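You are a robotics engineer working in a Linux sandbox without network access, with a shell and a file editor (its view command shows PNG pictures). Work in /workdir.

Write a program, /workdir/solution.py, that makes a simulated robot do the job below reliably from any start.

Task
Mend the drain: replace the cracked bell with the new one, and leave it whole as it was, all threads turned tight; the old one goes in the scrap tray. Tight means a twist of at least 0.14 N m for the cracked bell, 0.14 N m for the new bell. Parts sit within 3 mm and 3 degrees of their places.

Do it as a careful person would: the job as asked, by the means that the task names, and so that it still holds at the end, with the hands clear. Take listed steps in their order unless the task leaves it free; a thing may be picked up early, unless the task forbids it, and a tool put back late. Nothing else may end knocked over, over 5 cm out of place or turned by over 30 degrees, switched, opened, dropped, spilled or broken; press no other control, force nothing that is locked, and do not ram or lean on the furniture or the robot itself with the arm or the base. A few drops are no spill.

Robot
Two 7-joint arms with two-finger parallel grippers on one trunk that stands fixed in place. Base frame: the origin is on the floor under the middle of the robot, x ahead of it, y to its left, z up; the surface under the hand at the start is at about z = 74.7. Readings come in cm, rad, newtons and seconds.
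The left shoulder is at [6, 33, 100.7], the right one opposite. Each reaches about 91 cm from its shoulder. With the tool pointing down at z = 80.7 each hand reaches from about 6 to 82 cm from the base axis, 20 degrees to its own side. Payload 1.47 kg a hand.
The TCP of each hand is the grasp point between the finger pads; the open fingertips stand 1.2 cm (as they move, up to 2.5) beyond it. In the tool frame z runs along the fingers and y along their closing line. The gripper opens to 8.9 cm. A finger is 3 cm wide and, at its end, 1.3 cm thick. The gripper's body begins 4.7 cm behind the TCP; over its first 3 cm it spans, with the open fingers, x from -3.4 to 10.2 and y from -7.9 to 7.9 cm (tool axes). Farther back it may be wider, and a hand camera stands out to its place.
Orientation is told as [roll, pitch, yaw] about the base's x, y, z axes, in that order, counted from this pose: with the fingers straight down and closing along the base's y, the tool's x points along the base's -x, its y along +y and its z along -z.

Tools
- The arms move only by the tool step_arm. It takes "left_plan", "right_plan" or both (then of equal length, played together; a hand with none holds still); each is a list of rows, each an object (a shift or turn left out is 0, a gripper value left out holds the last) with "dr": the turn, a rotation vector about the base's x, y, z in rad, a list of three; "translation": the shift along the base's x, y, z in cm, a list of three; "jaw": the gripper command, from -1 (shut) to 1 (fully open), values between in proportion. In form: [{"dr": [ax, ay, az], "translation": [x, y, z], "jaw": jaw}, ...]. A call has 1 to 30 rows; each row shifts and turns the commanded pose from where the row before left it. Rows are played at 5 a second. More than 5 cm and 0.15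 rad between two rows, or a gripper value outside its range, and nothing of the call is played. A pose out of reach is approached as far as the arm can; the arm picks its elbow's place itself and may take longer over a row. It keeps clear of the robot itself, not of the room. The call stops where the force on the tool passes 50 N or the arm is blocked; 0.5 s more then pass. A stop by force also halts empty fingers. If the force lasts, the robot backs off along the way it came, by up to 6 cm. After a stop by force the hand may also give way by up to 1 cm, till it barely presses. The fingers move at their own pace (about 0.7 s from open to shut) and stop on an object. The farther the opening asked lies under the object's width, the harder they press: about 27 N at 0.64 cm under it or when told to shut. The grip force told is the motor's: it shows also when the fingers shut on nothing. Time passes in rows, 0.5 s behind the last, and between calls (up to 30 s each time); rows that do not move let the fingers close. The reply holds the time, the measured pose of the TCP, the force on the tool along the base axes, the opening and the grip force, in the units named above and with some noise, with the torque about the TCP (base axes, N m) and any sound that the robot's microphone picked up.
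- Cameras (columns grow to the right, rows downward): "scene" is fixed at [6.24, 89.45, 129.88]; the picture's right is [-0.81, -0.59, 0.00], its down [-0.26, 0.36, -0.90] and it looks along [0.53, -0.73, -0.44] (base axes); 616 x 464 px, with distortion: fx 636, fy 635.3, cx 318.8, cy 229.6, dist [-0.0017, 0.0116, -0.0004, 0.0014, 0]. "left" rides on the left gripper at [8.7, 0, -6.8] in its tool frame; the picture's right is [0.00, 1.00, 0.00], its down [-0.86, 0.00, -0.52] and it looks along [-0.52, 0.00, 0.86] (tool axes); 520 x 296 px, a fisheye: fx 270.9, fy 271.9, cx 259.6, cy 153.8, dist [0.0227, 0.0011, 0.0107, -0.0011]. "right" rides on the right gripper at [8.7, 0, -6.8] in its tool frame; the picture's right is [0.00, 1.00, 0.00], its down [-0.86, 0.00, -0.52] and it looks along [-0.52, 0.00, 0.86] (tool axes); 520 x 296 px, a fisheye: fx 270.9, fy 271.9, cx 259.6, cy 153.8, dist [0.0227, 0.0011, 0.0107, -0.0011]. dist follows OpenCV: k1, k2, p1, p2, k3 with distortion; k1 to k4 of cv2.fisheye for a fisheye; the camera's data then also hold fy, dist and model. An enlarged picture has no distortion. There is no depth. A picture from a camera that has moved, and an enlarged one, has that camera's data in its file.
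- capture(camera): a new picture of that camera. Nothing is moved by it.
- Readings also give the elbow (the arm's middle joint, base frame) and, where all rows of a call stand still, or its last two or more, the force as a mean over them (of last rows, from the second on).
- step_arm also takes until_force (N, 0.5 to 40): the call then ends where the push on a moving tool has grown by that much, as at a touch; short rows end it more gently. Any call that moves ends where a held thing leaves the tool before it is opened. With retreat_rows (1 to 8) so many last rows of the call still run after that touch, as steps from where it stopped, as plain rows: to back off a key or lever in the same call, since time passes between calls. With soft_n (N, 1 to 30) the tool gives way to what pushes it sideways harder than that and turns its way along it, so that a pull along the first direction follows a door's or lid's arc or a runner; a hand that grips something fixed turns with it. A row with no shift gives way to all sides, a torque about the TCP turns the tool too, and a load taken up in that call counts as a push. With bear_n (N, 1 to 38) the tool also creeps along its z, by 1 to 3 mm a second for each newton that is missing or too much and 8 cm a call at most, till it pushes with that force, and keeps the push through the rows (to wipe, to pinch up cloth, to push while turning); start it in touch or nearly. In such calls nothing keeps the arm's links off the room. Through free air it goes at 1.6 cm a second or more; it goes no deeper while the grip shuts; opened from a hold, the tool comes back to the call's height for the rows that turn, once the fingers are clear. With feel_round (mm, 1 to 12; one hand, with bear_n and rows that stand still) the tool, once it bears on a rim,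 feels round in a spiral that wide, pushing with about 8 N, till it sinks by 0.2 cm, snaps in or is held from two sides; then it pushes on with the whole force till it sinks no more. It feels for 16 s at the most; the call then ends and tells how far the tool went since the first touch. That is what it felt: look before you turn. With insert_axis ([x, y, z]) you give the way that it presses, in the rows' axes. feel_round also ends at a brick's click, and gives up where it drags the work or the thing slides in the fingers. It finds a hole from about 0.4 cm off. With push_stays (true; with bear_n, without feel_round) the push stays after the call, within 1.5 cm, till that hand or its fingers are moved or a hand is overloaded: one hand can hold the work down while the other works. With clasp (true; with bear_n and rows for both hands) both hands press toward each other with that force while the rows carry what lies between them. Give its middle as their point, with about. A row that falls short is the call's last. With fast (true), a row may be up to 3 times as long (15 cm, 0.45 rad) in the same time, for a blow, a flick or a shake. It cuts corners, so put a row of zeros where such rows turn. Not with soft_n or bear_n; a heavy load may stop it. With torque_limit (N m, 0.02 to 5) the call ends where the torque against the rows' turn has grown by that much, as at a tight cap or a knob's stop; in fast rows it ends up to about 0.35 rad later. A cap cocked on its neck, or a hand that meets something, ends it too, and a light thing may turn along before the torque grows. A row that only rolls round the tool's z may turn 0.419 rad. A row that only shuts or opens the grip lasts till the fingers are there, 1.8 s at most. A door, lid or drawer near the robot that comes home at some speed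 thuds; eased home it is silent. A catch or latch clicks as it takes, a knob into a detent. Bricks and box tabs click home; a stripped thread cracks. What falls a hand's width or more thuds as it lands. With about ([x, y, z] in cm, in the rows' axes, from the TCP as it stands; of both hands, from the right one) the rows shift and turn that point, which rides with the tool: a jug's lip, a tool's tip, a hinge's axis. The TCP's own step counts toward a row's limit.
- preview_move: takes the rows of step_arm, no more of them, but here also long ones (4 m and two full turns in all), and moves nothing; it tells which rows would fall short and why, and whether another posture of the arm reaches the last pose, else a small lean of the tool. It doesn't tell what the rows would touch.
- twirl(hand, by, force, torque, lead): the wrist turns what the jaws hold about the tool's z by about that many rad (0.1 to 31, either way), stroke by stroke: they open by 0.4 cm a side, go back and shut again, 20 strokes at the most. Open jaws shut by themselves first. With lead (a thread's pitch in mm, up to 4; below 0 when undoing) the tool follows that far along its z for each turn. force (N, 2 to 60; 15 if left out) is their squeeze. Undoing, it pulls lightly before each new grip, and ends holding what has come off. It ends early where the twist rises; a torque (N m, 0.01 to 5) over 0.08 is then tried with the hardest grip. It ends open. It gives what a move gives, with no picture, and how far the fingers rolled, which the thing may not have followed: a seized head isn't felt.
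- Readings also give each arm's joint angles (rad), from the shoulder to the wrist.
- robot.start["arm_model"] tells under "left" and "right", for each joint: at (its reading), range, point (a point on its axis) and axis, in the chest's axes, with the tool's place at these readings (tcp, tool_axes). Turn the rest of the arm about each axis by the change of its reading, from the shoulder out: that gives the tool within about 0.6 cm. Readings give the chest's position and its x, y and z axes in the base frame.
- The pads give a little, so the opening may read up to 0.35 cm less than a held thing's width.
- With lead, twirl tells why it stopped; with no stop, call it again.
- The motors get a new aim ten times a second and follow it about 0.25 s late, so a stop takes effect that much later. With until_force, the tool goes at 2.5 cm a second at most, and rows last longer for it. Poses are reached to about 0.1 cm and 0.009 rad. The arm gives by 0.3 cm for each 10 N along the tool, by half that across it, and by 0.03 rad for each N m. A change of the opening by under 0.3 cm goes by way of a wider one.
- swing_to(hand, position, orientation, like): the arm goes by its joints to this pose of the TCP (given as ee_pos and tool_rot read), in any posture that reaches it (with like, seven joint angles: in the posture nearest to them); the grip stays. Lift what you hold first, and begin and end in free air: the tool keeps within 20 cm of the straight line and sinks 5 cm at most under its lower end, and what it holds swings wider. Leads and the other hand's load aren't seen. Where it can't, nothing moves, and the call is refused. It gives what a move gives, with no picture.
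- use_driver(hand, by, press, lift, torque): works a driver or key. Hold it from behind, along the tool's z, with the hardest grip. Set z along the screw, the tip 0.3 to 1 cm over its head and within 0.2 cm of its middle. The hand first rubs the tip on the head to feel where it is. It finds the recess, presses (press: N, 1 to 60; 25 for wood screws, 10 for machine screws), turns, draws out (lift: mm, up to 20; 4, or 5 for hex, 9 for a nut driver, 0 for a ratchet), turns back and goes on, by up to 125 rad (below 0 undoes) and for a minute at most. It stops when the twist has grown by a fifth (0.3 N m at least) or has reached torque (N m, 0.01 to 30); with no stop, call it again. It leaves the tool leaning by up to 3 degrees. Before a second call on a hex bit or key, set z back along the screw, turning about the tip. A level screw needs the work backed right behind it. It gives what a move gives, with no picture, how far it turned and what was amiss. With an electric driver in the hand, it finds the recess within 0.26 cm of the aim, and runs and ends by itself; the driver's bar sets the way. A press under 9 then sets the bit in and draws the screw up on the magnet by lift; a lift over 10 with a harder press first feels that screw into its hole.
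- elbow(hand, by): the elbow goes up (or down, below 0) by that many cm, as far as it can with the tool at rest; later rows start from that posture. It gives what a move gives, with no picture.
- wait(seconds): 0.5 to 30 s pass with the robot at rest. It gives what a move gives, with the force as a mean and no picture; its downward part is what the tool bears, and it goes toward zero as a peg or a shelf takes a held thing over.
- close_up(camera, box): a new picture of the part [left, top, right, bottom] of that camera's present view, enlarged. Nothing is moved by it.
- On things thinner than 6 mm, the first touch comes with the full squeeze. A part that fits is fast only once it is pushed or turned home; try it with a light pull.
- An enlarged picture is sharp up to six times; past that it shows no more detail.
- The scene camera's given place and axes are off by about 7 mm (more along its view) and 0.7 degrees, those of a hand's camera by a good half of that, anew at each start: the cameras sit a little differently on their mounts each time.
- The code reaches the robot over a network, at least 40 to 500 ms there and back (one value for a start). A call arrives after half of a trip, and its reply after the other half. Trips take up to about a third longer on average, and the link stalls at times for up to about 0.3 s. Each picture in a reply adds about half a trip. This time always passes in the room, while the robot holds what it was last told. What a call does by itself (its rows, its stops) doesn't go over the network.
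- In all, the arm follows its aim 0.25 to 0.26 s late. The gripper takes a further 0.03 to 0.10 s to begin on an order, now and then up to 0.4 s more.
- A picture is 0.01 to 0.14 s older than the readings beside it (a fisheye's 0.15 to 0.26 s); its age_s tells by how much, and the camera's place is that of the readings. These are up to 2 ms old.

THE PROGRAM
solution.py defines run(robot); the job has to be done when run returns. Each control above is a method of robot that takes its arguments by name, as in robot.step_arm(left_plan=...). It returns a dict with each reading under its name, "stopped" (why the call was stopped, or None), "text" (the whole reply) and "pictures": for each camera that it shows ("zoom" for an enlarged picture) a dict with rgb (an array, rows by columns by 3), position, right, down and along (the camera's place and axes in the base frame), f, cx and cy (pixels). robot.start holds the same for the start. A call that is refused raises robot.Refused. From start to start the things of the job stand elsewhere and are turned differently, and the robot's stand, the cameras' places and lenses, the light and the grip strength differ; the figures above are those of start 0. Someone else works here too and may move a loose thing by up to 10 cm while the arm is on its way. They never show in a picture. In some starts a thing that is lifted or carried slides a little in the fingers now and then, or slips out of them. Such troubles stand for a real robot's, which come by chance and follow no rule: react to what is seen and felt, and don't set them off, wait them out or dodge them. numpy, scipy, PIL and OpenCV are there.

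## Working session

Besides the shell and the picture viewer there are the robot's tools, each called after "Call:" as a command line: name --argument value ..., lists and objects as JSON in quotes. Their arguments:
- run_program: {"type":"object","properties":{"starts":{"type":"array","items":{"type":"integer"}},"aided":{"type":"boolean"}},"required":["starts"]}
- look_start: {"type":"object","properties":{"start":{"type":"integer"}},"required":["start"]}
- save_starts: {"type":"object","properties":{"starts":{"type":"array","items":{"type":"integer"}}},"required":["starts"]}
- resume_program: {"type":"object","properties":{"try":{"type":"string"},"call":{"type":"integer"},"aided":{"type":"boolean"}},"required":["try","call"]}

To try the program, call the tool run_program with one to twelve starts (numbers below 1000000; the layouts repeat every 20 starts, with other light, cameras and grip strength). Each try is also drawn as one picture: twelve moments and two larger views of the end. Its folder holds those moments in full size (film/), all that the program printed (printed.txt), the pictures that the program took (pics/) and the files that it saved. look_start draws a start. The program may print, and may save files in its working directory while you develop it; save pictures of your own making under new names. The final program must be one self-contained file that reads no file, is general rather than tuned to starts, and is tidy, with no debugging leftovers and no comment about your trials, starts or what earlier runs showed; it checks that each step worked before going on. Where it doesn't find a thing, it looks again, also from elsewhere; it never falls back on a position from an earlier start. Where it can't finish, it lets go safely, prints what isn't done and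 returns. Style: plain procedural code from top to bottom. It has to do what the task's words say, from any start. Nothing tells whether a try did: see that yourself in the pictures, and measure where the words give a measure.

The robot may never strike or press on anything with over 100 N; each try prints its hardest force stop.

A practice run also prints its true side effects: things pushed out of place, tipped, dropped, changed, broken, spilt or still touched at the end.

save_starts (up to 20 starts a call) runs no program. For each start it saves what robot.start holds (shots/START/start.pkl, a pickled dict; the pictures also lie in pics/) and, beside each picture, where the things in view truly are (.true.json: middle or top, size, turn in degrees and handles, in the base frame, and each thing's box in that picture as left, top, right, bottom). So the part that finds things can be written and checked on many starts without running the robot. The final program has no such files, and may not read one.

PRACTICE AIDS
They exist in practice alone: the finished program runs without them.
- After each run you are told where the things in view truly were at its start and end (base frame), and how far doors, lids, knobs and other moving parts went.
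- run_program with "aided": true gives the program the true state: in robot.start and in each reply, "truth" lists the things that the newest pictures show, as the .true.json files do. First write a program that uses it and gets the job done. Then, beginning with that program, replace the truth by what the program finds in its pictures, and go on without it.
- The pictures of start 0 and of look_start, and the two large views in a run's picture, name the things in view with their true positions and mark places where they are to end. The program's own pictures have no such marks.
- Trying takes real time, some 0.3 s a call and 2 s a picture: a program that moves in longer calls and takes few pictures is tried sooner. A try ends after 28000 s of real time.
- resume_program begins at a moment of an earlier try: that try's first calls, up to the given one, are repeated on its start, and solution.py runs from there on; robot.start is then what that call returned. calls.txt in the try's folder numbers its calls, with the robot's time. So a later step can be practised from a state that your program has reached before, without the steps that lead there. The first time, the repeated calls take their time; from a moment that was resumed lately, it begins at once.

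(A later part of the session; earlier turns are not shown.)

View /tmp/m_scene_0.png

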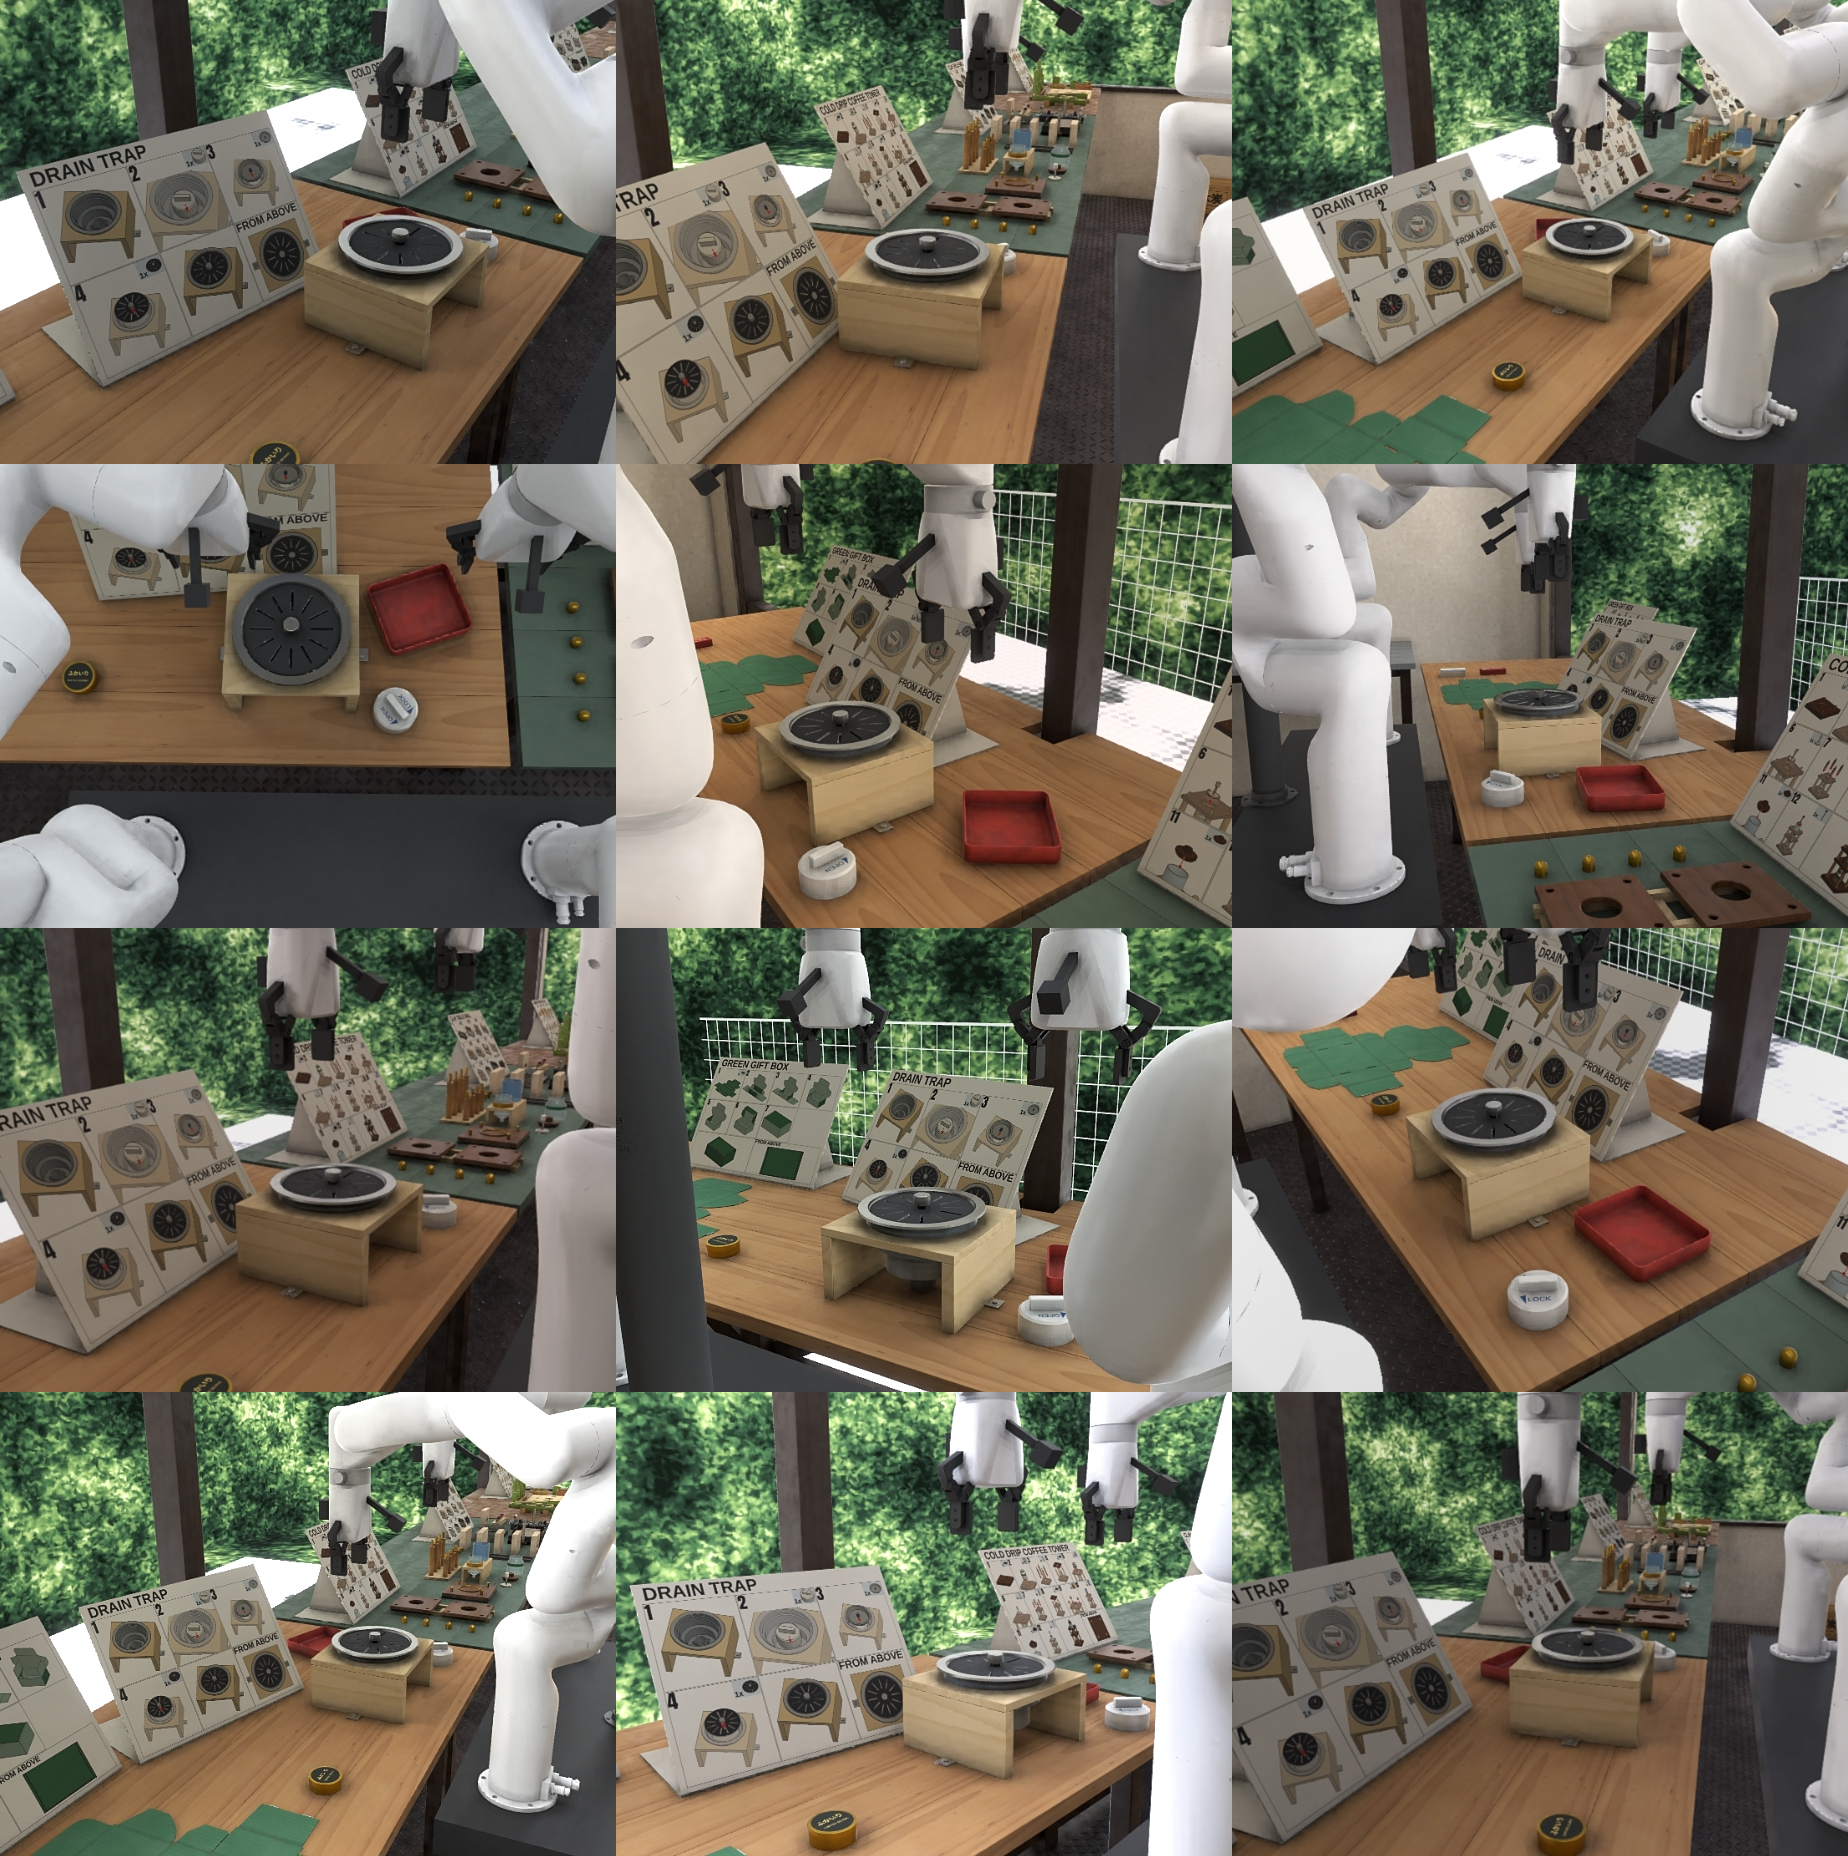

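View /tmp/m_right_0.png

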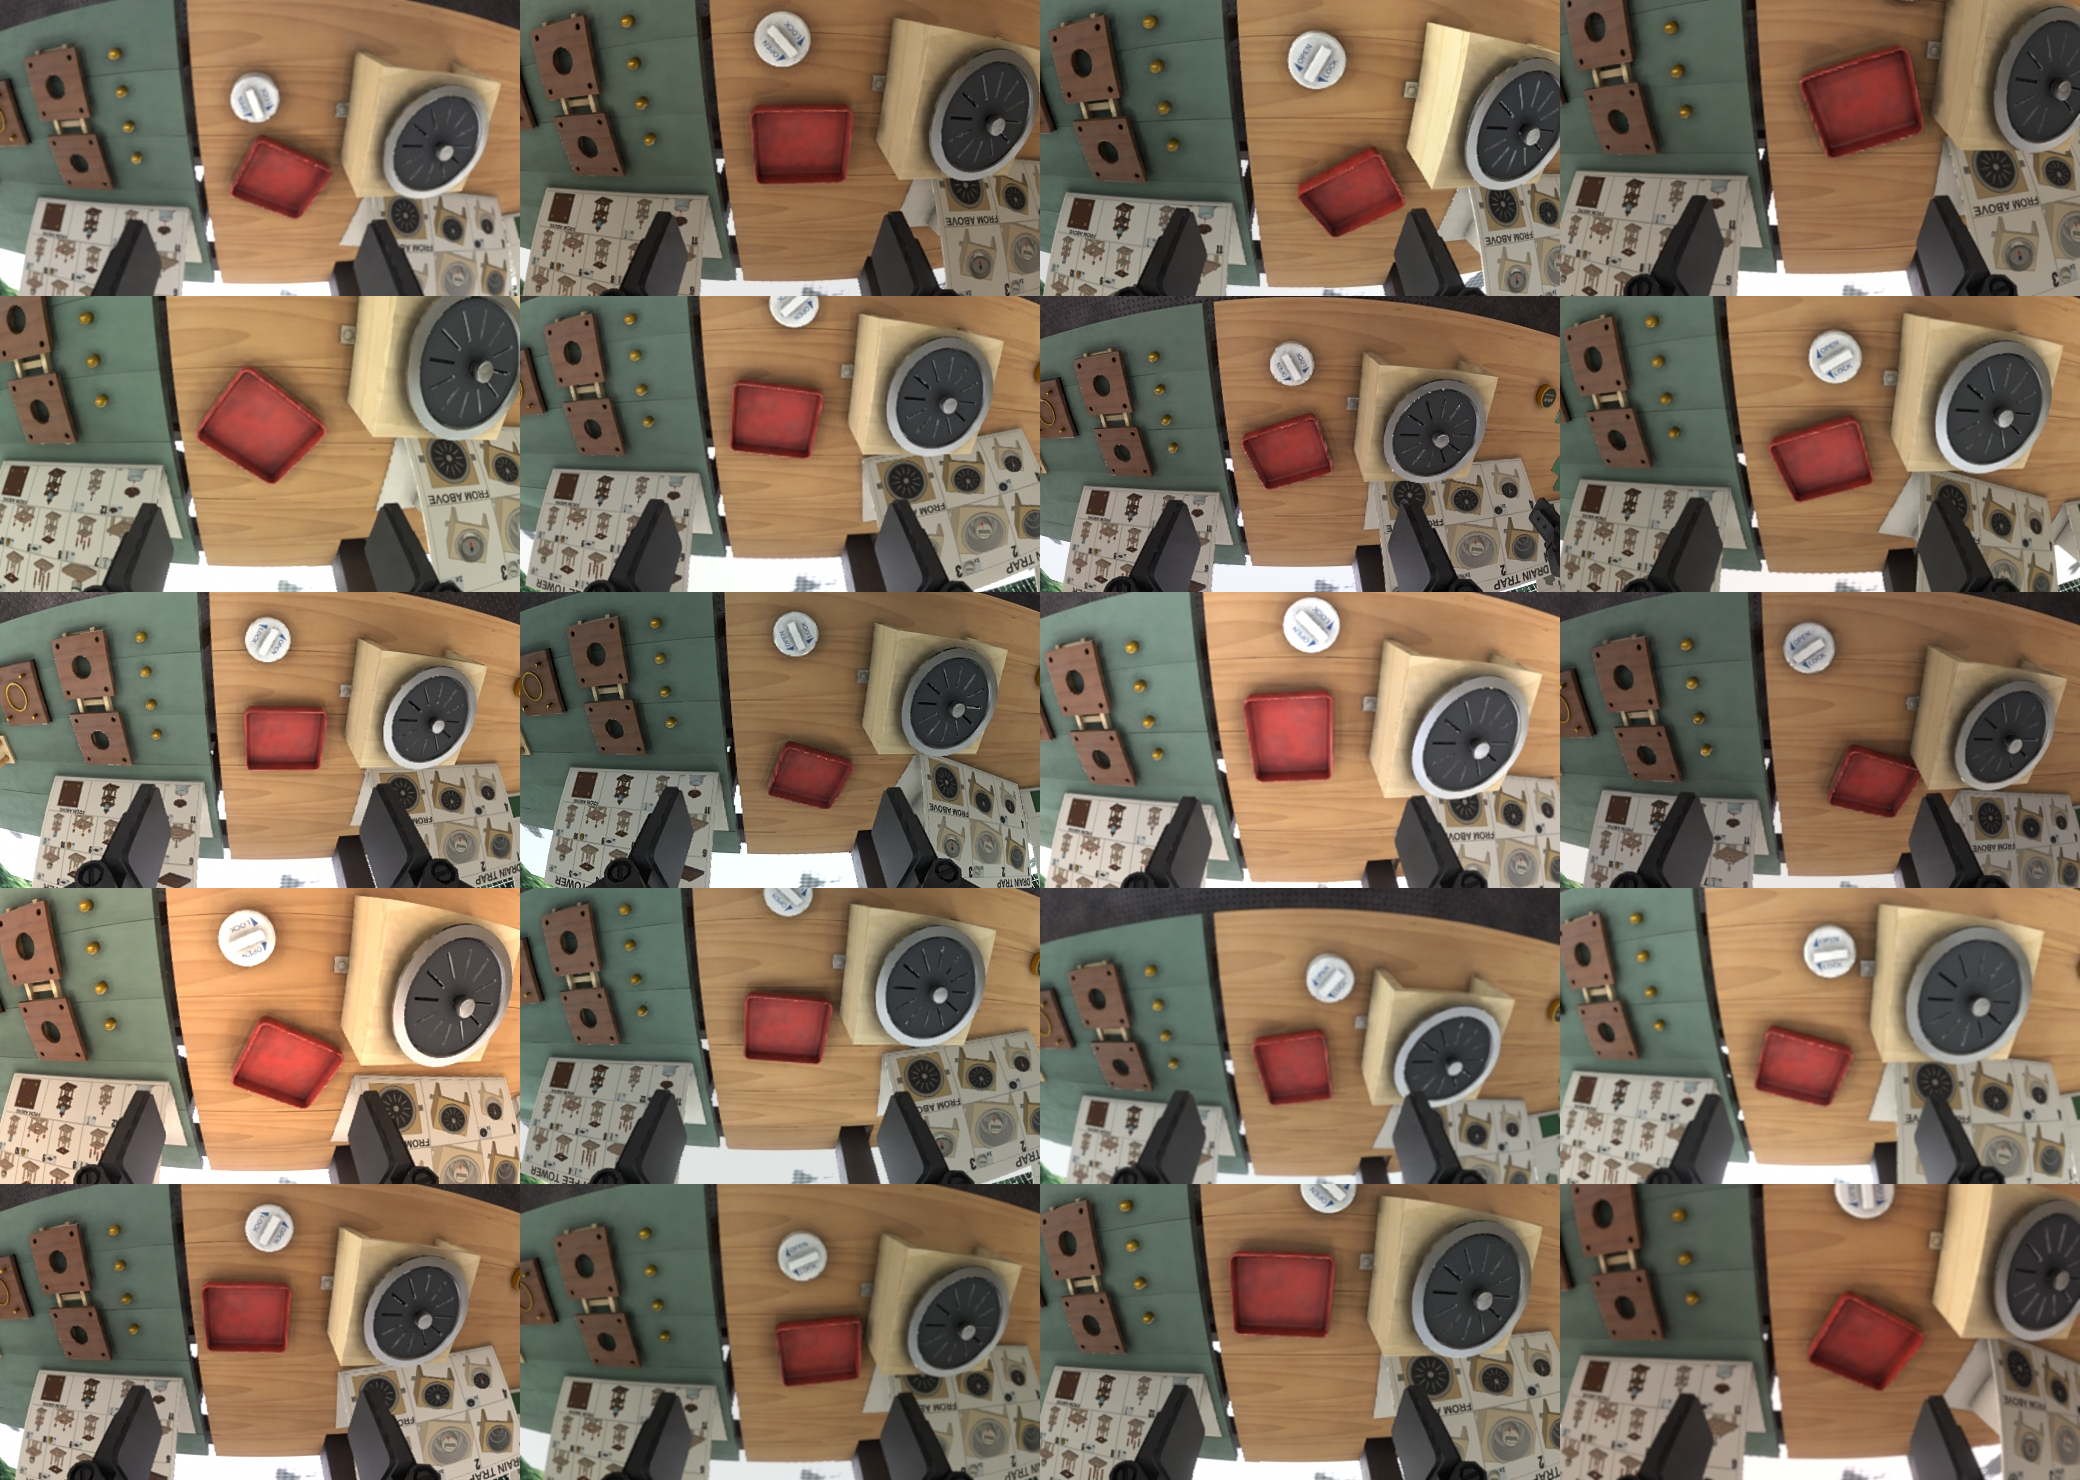

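View /tmp/m_left_0.png

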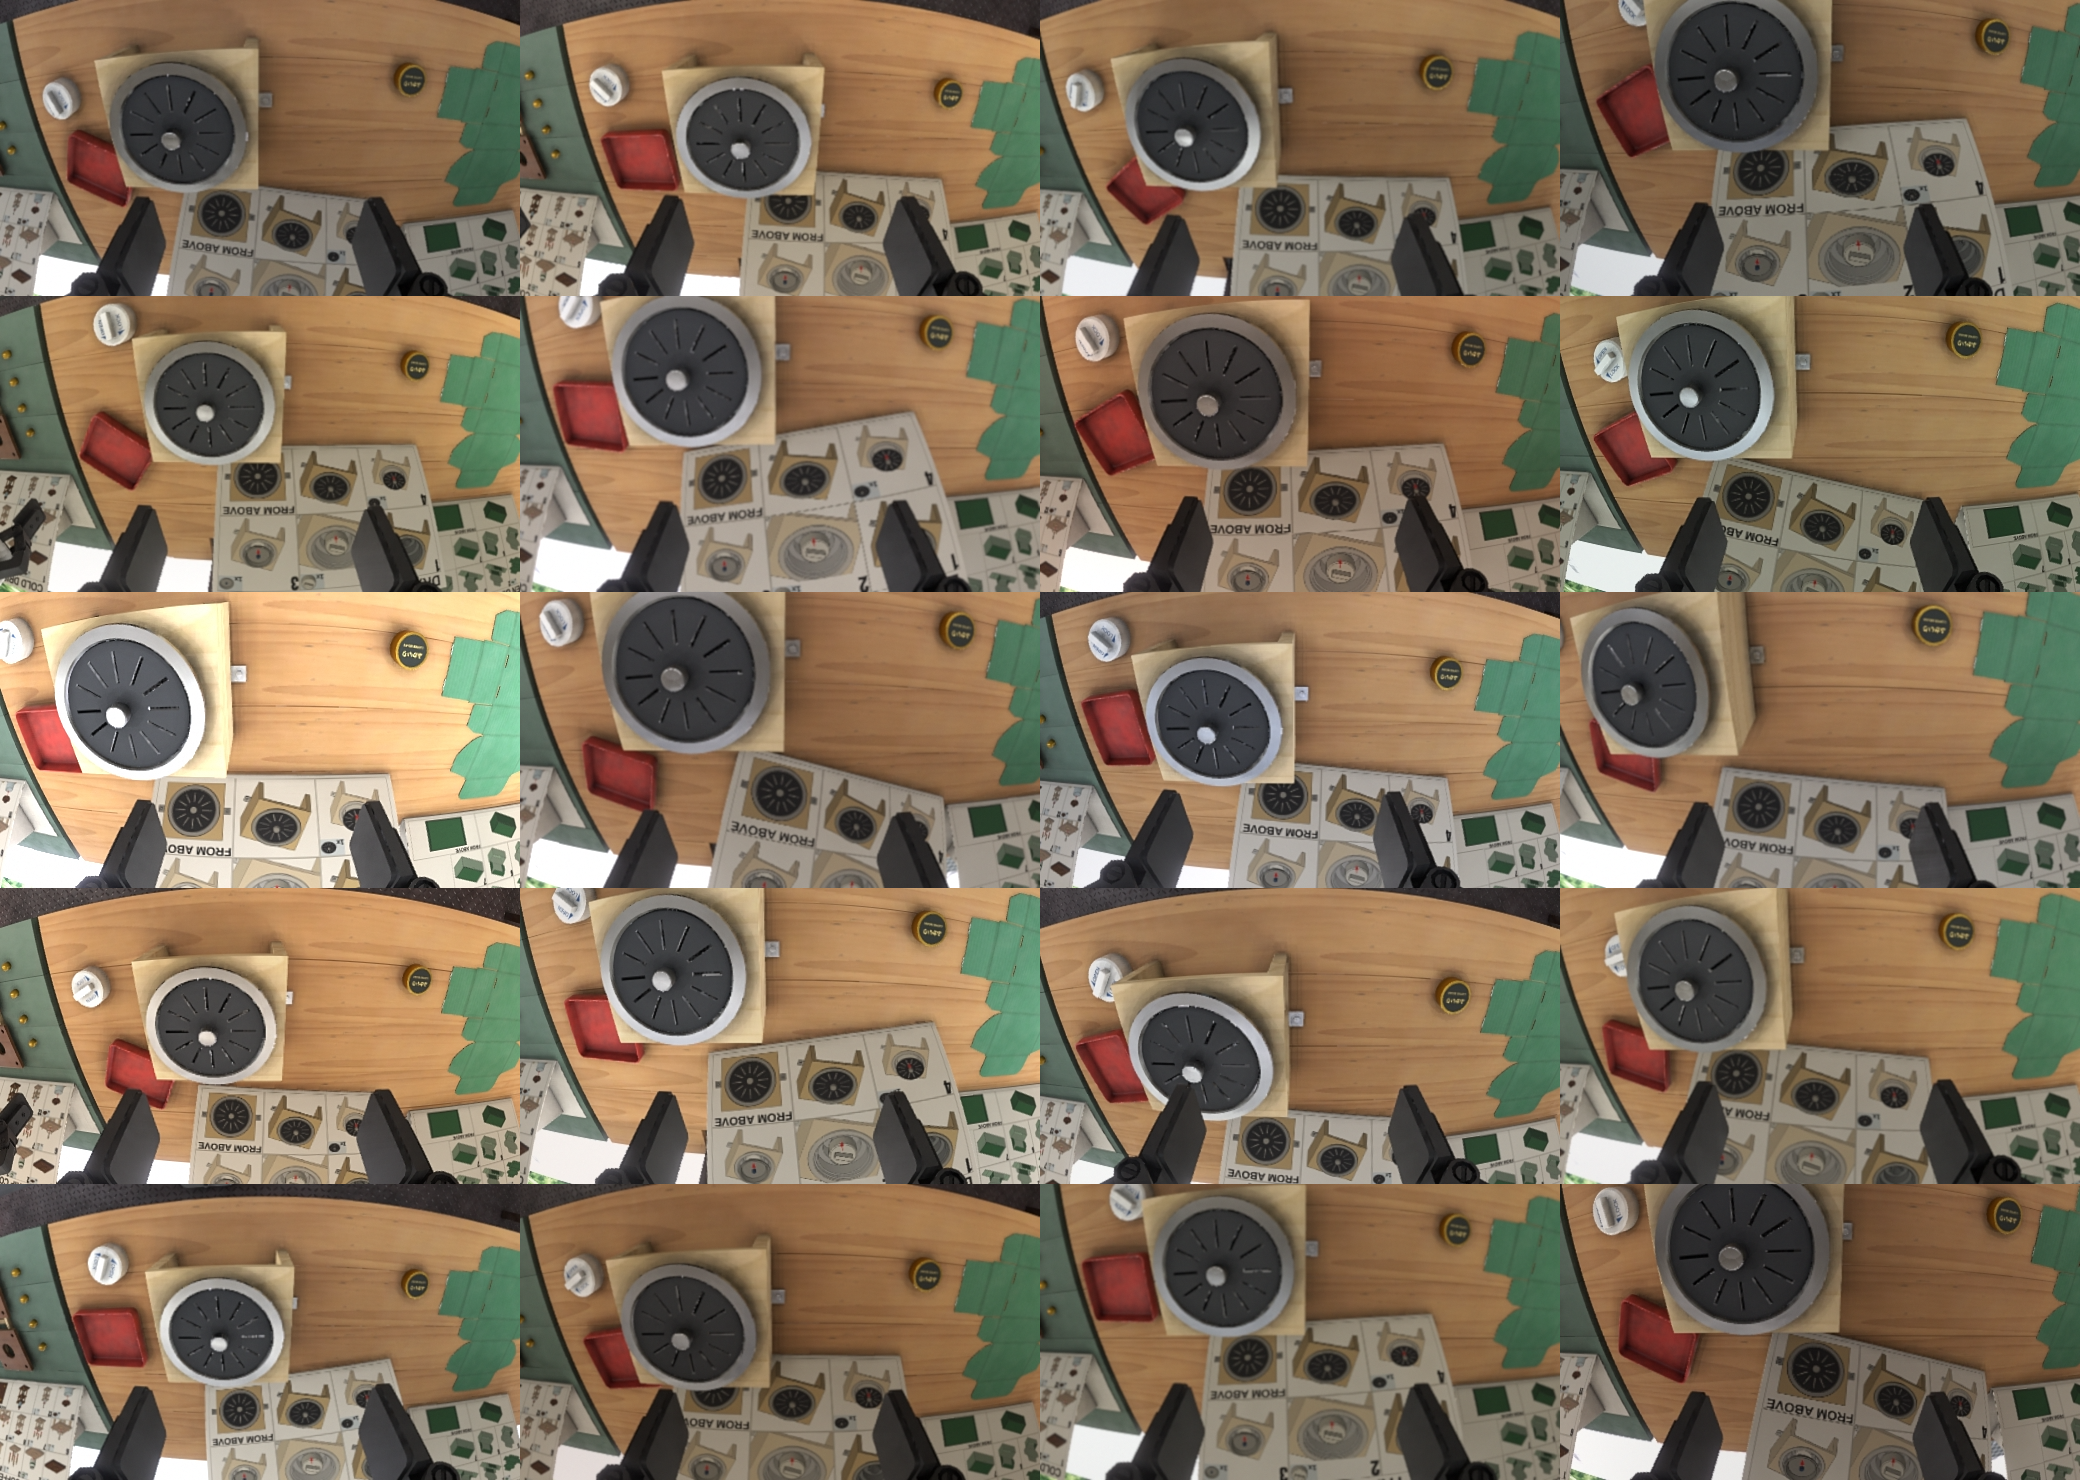

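```bash
cd /workdir; cat > solution.py <<'E'
import numpy as np
def run(robot):
    for cam,box in (("scene",[10,110,330,390]),("scene",[110,140,230,250]),("scene",[210,120,310,210]),("scene",[70,250,190,360]),("scene",[330,200,510,300]),("right",[215,60,295,130])):
        r=robot.close_up(camera=cam,box=box)
        print({k:(v if k!='rgb' else v.shape) for k,v in r['pictures']['zoom'].items()})
        print(r['text'])
    r=robot.step_arm(left_plan=[{"translation":[0,-3,0]}]*3, right_plan=[{"translation":[0,-3,0]}]*3)
    print(r['text']); print(r.keys(), r['pictures'].keys())
    r=robot.capture(camera="left")
    print(r['text']); print(r.keys(), r['pictures'].keys())
    print(dir(robot))
E
```

```text
(no output)
```

Call:
run_program --starts '[0]' --aided true

```text
start 0: the program ran to its end; ended at 3 s after 8 calls; force stops 0; side effects: none; picture: runs/002_start0/film.png
truly, at the start (base frame, cm): strainer basket middle [45.0, 15.0, 85.2], turned -90.0 degrees; slotted drain cover middle [45.0, 15.0, 87.9], turned -90.0 degrees; new bell middle [42.6, -11.1, 77.1], turned -159.0 degrees; trap scrap top [58.3, -6.6, 75.1], turned -116.0 degrees; scrap tray middle [58.3, -6.6, 76.2], turned -116.0 degrees; brass finial middle [34.5, -33.5, 75.7], turned 90.0 degrees; brass finial middle [41.0, -33.5, 75.7], turned 90.0 degrees; round bean tin middle [40.0, 51.0, 75.8], turned -90.0 degrees; brass finial middle [47.5, -33.5, 75.7], turned 90.0 degrees; leaflet middle [73.0, 31.0, 88.0], turned -100.0 degrees; brass finial middle [54.0, -33.5, 75.7], turned 90.0 degrees
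truly, at the end (base frame, cm): strainer basket middle [45.0, 15.0, 85.2], turned -90.0 degrees; slotted drain cover middle [45.0, 15.0, 87.9], turned -90.0 degrees; new bell middle [42.6, -11.1, 77.1], turned -159.0 degrees; trap scrap top [58.3, -6.6, 75.1], turned -116.0 degrees; brass finial middle [34.5, -33.5, 75.7], turned 90.0 degrees; brass finial middle [41.0, -33.5, 75.7], turned 90.0 degrees; brass finial middle [47.5, -33.5, 75.7], turned 90.0 degrees; brass finial middle [54.0, -33.5, 75.7], turned 90.0 degrees; scrap tray middle [58.3, -6.6, 76.2], turned -116.0 degrees; square wooden plate middle [38.5, -46.5, 76.6], turned -90.0 degrees; shelf rest middle [46.5, -46.5, 75.4], turned -90.0 degrees
ion': array([  6.24,  89.45, 129.88]), 'right': array([-0.809 , -0.5878,  0.    ]), 'down': array([-0.2605,  0.3585, -0.8964]), 'along': array([ 0.527 , -0.7252, -0.4432]), 'f': 2179.9, 'cx': -38.5, 'cy': 160.9, 'age_s': 0.056, 'rgb': (462, 616, 3)}
3.43 times; it has an f, cx and cy of its own
{'position': array([ 29.09, -10.57, 116.58]), 'right': array([ 8.0e-04,  1.0e+00, -1.5e-03]), 'down': array([8.556e-01, 1.000e-04, 5.177e-01]), 'along': array([ 0.5177, -0.0017, -0.8556]), 'f': 1682.4, 'cx': 290.0, 'cy': 637.4, 'age_s': 0.202, 'rgb': (520, 520, 3)}
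6.21 times; it has an f, cx and cy of its own
clock: 2.6
left_ee_pos: [38.51, 16.74, 109.67]
left_tool_rot: [0.001, -0.002, 0.004]
left_wrist_force: [0.1, -0.5, -0.1]
left_ft_torque: [-0.05, -0.01, 0.02]
left_grip_width: 8.89
left_grasp_force: 0.0
left_joint angles: [1.571, -0.621, -0.778, 2.023, -0.424, 1.59, -2.251]
left_elbow: [9.87, 46.93, 126.88]
right_ee_pos: [37.7, -19.53, 109.71]
right_tool_rot: [0.002, 0.0, 0.002]
right_wrist_force: [-0.8, -0.5, 0.8]
right_ft_torque: [0.0, -0.01, 0.0]
right_grip_width: 8.87
right_grasp_force: 0.0
right_joint angles: [0.752, -0.468, -0.264, 2.096, -0.117, 1.499, -2.62]
right_elbow: [0.59, -40.0, 129.24]
left joints allow a turn about the tool's z of: [1.571, -5.76]
right joints allow a turn about the tool's z of: [6.283, -0.524]
chest position: [-0.02, 0.04, 100.69]
chest axes: [[1.0, 0.0, 0.0], [0.0, 1.0, -0.0001], [0.0, 0.0001, 1.0]]
dict_keys(['stopped', 'text', 'clock', 'left_ee_pos', 'left_tool_rot', 'left_wrist_force', 'left_ft_torque', 'left_grip_width', 'left_grasp_force', 'left_joint angles', 'left_elbow', 'right_ee_pos', 'right_tool_rot', 'right_wrist_force', 'right_ft_torque', 'right_grip_width', 'right_grasp_force', 'right_joint angles', 'right_elbow', "left joints allow a turn about the tool's z of", "right joints allow a turn about the tool's z of", 'chest position', 'chest axes', 'truth', 'pictures']) dict_keys([])
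taken
dict_keys(['stopped', 'text', 'taken', 'truth', 'pictures']) dict_keys(['left'])
['Refused', '__class__', '__delattr__', '__dict__', '__dir__', '__doc__', '__eq__', '__firstlineno__', '__format__', '__ge__', '__getattr__', '__getattribute__', '__getstate__', '__gt__', '__hash__', '__init__', '__init_subclass__', '__le__', '__lt__', '__module__', '__ne__', '__new__', '__reduce__', '__reduce_ex__', '__repr__', '__setattr__', '__sizeof__', '__static_attributes__', '__str__', '__subclasshook__', '__weakref__', '_answer', '_n', 'start']
```

```bash
cd /workdir; ls -R runs/002_start0 | head -50; cat runs/002_start0/calls.txt; python3 -c "
from PIL import Image
import glob
fs=sorted(glob.glob('runs/002_start0/pics/*zoom*.png'))
print(fs)
M=Image.new('RGB',(616*3,520*2))
for i,f in enumerate(fs): M.paste(Image.open(f),((i%3)*616,(i//3)*520))
M.save('/tmp/a.png')"
```

```text
runs/002_start0:
calls.txt
film
film.png
pics
printed.txt
solution.py

runs/002_start0/film:
00_0s.png
01_0s.png
02_0s.png
03_0s.png
04_0s.png
05_0s.png
06_3s.png
07_3s.png
08_3s.png
09_3s.png
10_3s.png
11_3s.png

runs/002_start0/pics:
000_left.json
000_left.png
000_right.json
000_right.png
000_scene.json
000_scene.png
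001_zoom.json
001_zoom.png
002_zoom.json
002_zoom.png
003_zoom.json
003_zoom.png
004_zoom.json
004_zoom.png
005_zoom.json
005_zoom.png
006_zoom.json
006_zoom.png
008_left.json
008_left.png
1 0.1 s close_up
2 0.3 s close_up
3 0.6 s close_up
4 0.8 s close_up
5 1.0 s close_up
6 1.2 s close_up
7 2.6 s step_arm
8 2.7 s capture
['runs/002_start0/pics/001_zoom.png', 'runs/002_start0/pics/002_zoom.png', 'runs/002_start0/pics/003_zoom.png', 'runs/002_start0/pics/004_zoom.png', 'runs/002_start0/pics/005_zoom.png', 'runs/002_start0/pics/006_zoom.png']
```

View /tmp/a.png

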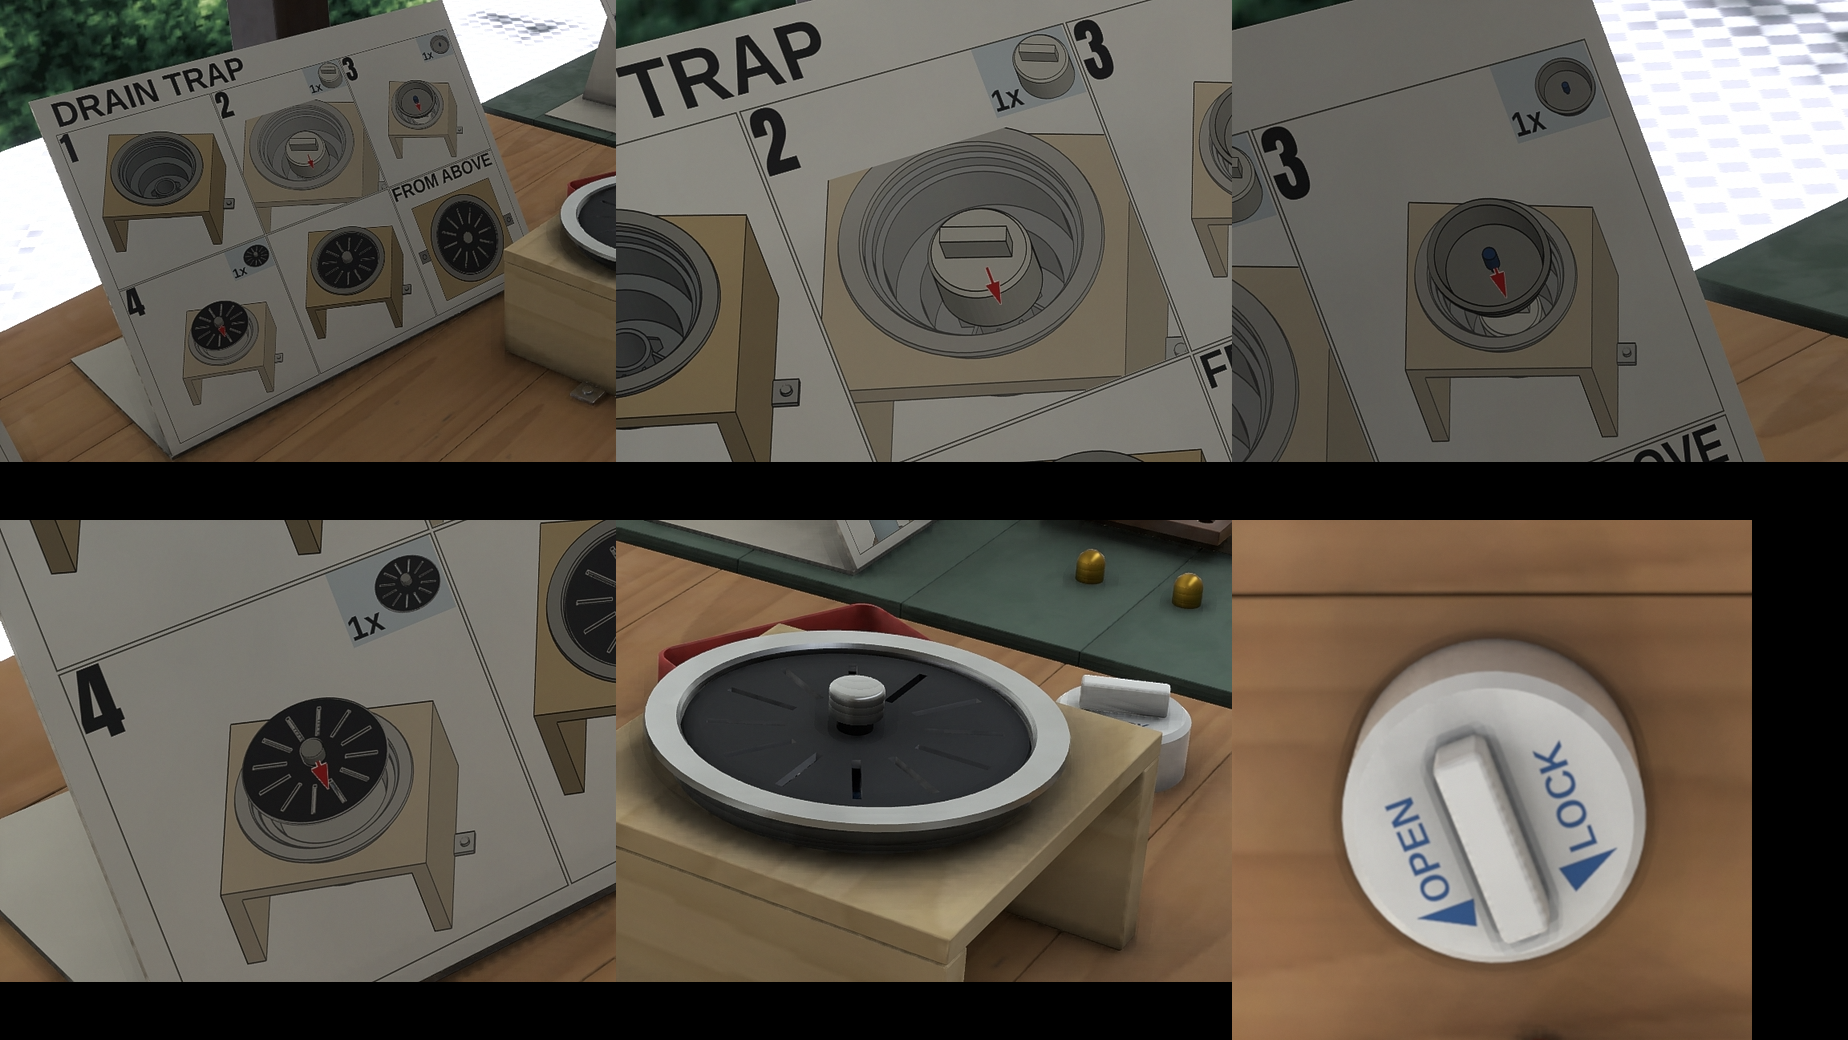

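```bash
mkdir -p /workdir/dev; cd /workdir/dev; cat > lib0.py <<'E'
import numpy as np, cv2, json, pickle
from scipy.spatial.transform import Rotation as Rot
R0=np.diag([-1.,1.,-1.])
S={}
def note(r):
    for k,v in r.items():
        if k.startswith(('left','right')) : S[k]=v
    return r
def pos(h): return np.array(S[h+'_ee_pos'],float)
def rot(h): return Rot.from_euler('xyz',S[h+'_tool_rot'])
def show(tag,h,r):
    print(tag,'t',r.get('clock'),'pos',r[h+'_ee_pos'],'rot',r[h+'_tool_rot'],'F',r[h+'_wrist_force'],'T',r[h+'_ft_torque'],'w',r[h+'_grip_width'],r[h+'_grasp_force'],'stop',r['stopped'])
    for l in r['text'].split('\n'):
        if not l.startswith(('left_','right_','chest','clock','left joints','right joints')): print('     |',l)
def rows_to(h,p,rpy=None,step=3.0,astep=0.14,jaw=None):
    d=np.array(p,float)-pos(h)
    w=np.zeros(3) if rpy is None else (Rot.from_euler('xyz',rpy)*rot(h).inv()).as_rotvec()
    n=int(max(1,np.ceil(np.linalg.norm(d)/step),np.ceil(np.linalg.norm(w)/astep)))
    row={'translation':(d/n).tolist(),'dr':(w/n).tolist()}
    if jaw is not None: row['jaw']=jaw
    return [dict(row) for _ in range(n)]
def go(robot,h,p,rpy=None,step=3.0,jaw=None,tag='go',**kw):
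    rows=rows_to(h,p,rpy,step,jaw=jaw)
    for i in range(0,len(rows),30):
        r=note(robot.step_arm(**{h+'_plan':rows[i:i+30]},**kw))
        if r['stopped']: break
    show(tag+str(np.round(p,2)),h,r)
    return r
def act(robot,h,rows,tag='act',**kw):
    r=note(robot.step_arm(**{h+'_plan':rows},**kw)); show(tag,h,r); return r
def jaw(robot,h,width):
    return act(robot,h,[{'jaw':float(np.clip(width/8.9*2-1,-1,1))}],tag='jaw')
def truth(r,names=('bell','cover','basket','tray')):
    t=r['truth']
    if isinstance(t,dict): t=t.get('things',t)
    for x in t:
        if any(n in x['name'] for n in names): print('   TRUE',x)
def T(r,name):
    t=r['truth']
    if isinstance(t,dict): t=t.get('things',t)
    for x in t:
        if x['name']==name: return x
E
cat > e1.py <<'E'
def run(robot):
    note(robot.start)
    print(robot.start['truth'])
    L='left'
    c=np.array(T(robot.start,'slotted drain cover')['centre'])
    go(robot,'right',[35,-25,108],[0,0,0])
    go(robot,L,[c[0],c[1],100],[0,0,0])
    go(robot,L,[c[0],c[1],100],[0,0,0])
    robot.capture(camera=L)
    robot.close_up(camera=L,box=[160,60,360,260])
    jaw(robot,L,4.5)
    go(robot,L,[c[0],c[1],92],[0,0,0])
    robot.capture(camera=L)
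    go(robot,L,[c[0],c[1],87.5],[0,0,0],step=0.4,until_force=3)
    go(robot,L,pos(L)+[0,0,0.7],[0,0,0])
    jaw(robot,L,0)
    robot.capture(camera=L)
    robot.close_up(camera='scene',box=[330,170,480,290])
    go(robot,L,pos(L)+[0,0,6],[0,0,0],step=1)
    r=robot.close_up(camera='scene',box=[330,150,480,290]); truth(r)
    go(robot,L,[c[0]+1,c[1]+22,pos(L)[2]],[0,0,0])
    go(robot,L,[c[0]+1,c[1]+22,79],[0,0,0])
    go(robot,L,[c[0]+1,c[1]+22,75],[0,0,0],step=0.4,until_force=3)
    jaw(robot,L,4.5)
    go(robot,L,[c[0]+1,c[1]+22,100],[0,0,0])
    truth(robot.capture(camera=L))
    go(robot,L,[c[0],c[1],100],[0,0,0])
    truth(robot.capture(camera=L))
    robot.close_up(camera=L,box=[160,60,360,260])
    robot.close_up(camera='scene',box=[330,170,480,290])
E
cat lib0.py e1.py > ../solution.py
cat > mont.py <<'E'
import sys,glob
from PIL import Image, ImageDraw
fs=[]
cols=int(sys.argv[1]); W=int(sys.argv[2])
for a in sys.argv[3:]: fs+=sorted(glob.glob(a))
ims=[Image.open(f).convert('RGB') for f in fs]
ims=[im.resize((W,int(im.size[1]*W/im.size[0]))) for im in ims]
rows=[ims[i:i+cols] for i in range(0,len(ims),cols)]
H=[max(im.size[1] for im in r) for r in rows]
M=Image.new('RGB',(W*cols,sum(H)));d=ImageDraw.Draw(M)
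k=0
for j,r in enumerate(rows):
    for i,im in enumerate(r):
        M.paste(im,(i*W,sum(H[:j]))); d.text((i*W+3,sum(H[:j])+3),'/'.join(fs[k].split('/')[-3:]).replace('/pics/',' '),fill=(255,255,0));k+=1
M.save('/tmp/a.png')
E
```

```text
(no output)
```

Call:
run_program --starts '[0]' --aided true

```text
start 0: the program ran to its end; ended at 27 s after 25 calls; force stops 0; side effects: none; picture: runs/003_start0/film.png
truly, at the start (base frame, cm): strainer basket middle [45.0, 15.0, 85.2], turned -90.0 degrees; slotted drain cover middle [45.0, 15.0, 87.9], turned -90.0 degrees; new bell middle [42.6, -11.1, 77.1], turned -159.0 degrees; trap scrap top [58.3, -6.6, 75.1], turned -116.0 degrees; scrap tray middle [58.3, -6.6, 76.2], turned -116.0 degrees; brass finial middle [34.5, -33.5, 75.7], turned 90.0 degrees; brass finial middle [41.0, -33.5, 75.7], turned 90.0 degrees; round bean tin middle [40.0, 51.0, 75.8], turned -90.0 degrees; brass finial middle [47.5, -33.5, 75.7], turned 90.0 degrees; leaflet middle [73.0, 31.0, 88.0], turned -100.0 degrees; brass finial middle [54.0, -33.5, 75.7], turned 90.0 degrees
truly, at the end (base frame, cm): strainer basket middle [45.0, 15.0, 85.2], turned -90.0 degrees; slotted drain cover middle [46.1, 36.8, 75.9], turned -90.0 degrees; new bell middle [42.6, -11.1, 77.1], turned -159.0 degrees; trap scrap top [58.3, -6.6, 75.1], turned -116.0 degrees; brass finial middle [34.5, -33.5, 75.7], turned 90.0 degrees; brass finial middle [41.0, -33.5, 75.7], turned 90.0 degrees; scrap tray middle [58.3, -6.6, 76.2], turned -116.0 degrees; brass finial middle [47.5, -33.5, 75.7], turned 90.0 degrees; leaflet middle [73.0, 31.0, 88.0], turned -100.0 degrees; square wooden plate middle [38.5, -46.5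, 76.6], turned -90.0 degrees; brass finial middle [54.0, -33.5, 75.7], turned 90.0 degrees; shelf rest middle [46.5, -46.5, 75.4], turned -90.0 degrees; square wooden plate middle [54.5, -46.5, 76.6], turned -90.0 degrees; round bean tin middle [40.0, 51.0, 75.8], turned -90.0 degrees
truly, parts that move: green gift box right inner wall turns from 90 (shut) to 0 (open) degrees: 0 at the start, 0 to 0 on the way, 0 at the end; green gift box right wall top turns from 90 (shut) to 0 (open) degrees: 0 at the start, 0 to 0 on the way, 0 at the end; green gift box right outer wall turns from 90 (shut) to 0 (open) degrees: -0 at the start, -0 to -0 on the way, -0 at the end; green gift box right back ear turns from 90 (shut) to 0 (open) degrees: 0 at the start, 0 to 0 on the way, 0 at the end; green gift box right front ear turns from 90 (shut) to 0 (open) degrees: -0 at the start, -0 to -0 on the way, -0 at the end; green gift box right lid wing turns from 90 (shut) to 0 (open) degrees: 0 at the start, 0 to 0 on the way, 0 at the end
.0, 2.4], 'yaw': -90.0, 'tilt': 1, 'foot_top_z': [92.6, 95.2]}
   TRUE {'name': 'new bell', 'centre': [42.6, -11.1, 77.1], 'size': [7.3, 7.3, 4.8], 'yaw': -159.0, 'tilt': 0, 'foot_top_z': [74.7, 79.5]}
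   TRUE {'name': 'scrap tray', 'centre': [58.3, -6.6, 76.2], 'size': [15.0, 13.0, 3.0], 'yaw': -116.0, 'tilt': 0, 'foot_top_z': [74.7, 77.7]}
go[46.   37.   96.15] t 16.8 pos [45.93, 37.04, 96.08] rot [0.002, 0.005, -0.002] F [0.5, 0.1, -1.1] T [-0.02, 0.01, 0.05] w 2.4 26.9 stop None
go[46. 37. 79.] t 18.6 pos [46.06, 36.75, 79.18] rot [0.002, -0.002, 0.0] F [-0.7, 0.6, 0.4] T [-0.01, 0.0, 0.04] w 2.4 27.1 stop None
go[46. 37. 75.] t 20.1 pos [46.06, 36.71, 78.15] rot [-0.002, -0.004, 0.0] F [-0.5, 0.6, 1.5] T [-0.11, -0.05, 0.01] w 2.4 26.7 stop stopped in row 4 (left hand): the force on the tool changed by as much as was asked; the commanded pose now lies on the row's line, as far along as the tool got
     | stopped in row 4 (left hand): the force on the tool changed by as much as was asked; the commanded pose now lies on the row's line, as far along as the tool got
jaw t 21.2 pos [45.98, 36.77, 78.13] rot [-0.002, -0.004, 0.0] F [-0.8, -0.2, 0.1] T [0.02, -0.01, -0.02] w 4.49 0.1 stop None
go[ 46.  37. 100.] t 23.4 pos [46.28, 37.09, 99.89] rot [0.0, 0.002, 0.0] F [-0.1, -0.1, 0.2] T [-0.02, 0.02, 0.0] w 4.49 0.0 stop None
   TRUE {'name': 'strainer basket', 'centre': [45.0, 15.0, 85.2], 'size': [14.0, 14.0, 2.6], 'yaw': -90.0, 'tilt': 0, 'foot_top_z': [83.9, 86.5]}
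   TRUE {'name': 'slotted drain cover', 'centre': [46.1, 36.8, 75.9], 'size': [15.0, 15.0, 2.4], 'yaw': -90.0, 'tilt': 0, 'foot_top_z': [74.7, 77.1]}
   TRUE {'name': 'new bell', 'centre': [42.6, -11.1, 77.1], 'size': [7.3, 7.3, 4.8], 'yaw': -159.0, 'tilt': 0, 'foot_top_z': [74.7, 79.5]}
go[ 45.  15. 100.] t 25.9 pos [44.89, 14.96, 100.13] rot [0.002, 0.004, 0.002] F [0.4, 0.7, 0.5] T [-0.02, 0.04, 0.01] w 4.49 0.0 stop None
   TRUE {'name': 'strainer basket', 'centre': [45.0, 15.0, 85.2], 'size': [14.0, 14.0, 2.6], 'yaw': -90.0, 'tilt': 0, 'foot_top_z': [83.9, 86.5]}
   TRUE {'name': 'slotted drain cover', 'centre': [46.1, 36.8, 75.9], 'size': [15.0, 15.0, 2.4], 'yaw': -90.0, 'tilt': 0, 'foot_top_z': [74.7, 77.1]}
   TRUE {'name': 'new bell', 'centre': [42.6, -11.1, 77.1], 'size': [7.3, 7.3, 4.8], 'yaw': -159.0, 'tilt': 0, 'foot_top_z': [74.7, 79.5]}
   TRUE {'name': 'scrap tray', 'centre': [58.3, -6.6, 76.2], 'size': [15.0, 13.0, 3.0], 'yaw': -116.0, 'tilt': 0, 'foot_top_z': [74.7, 77.7]}
```

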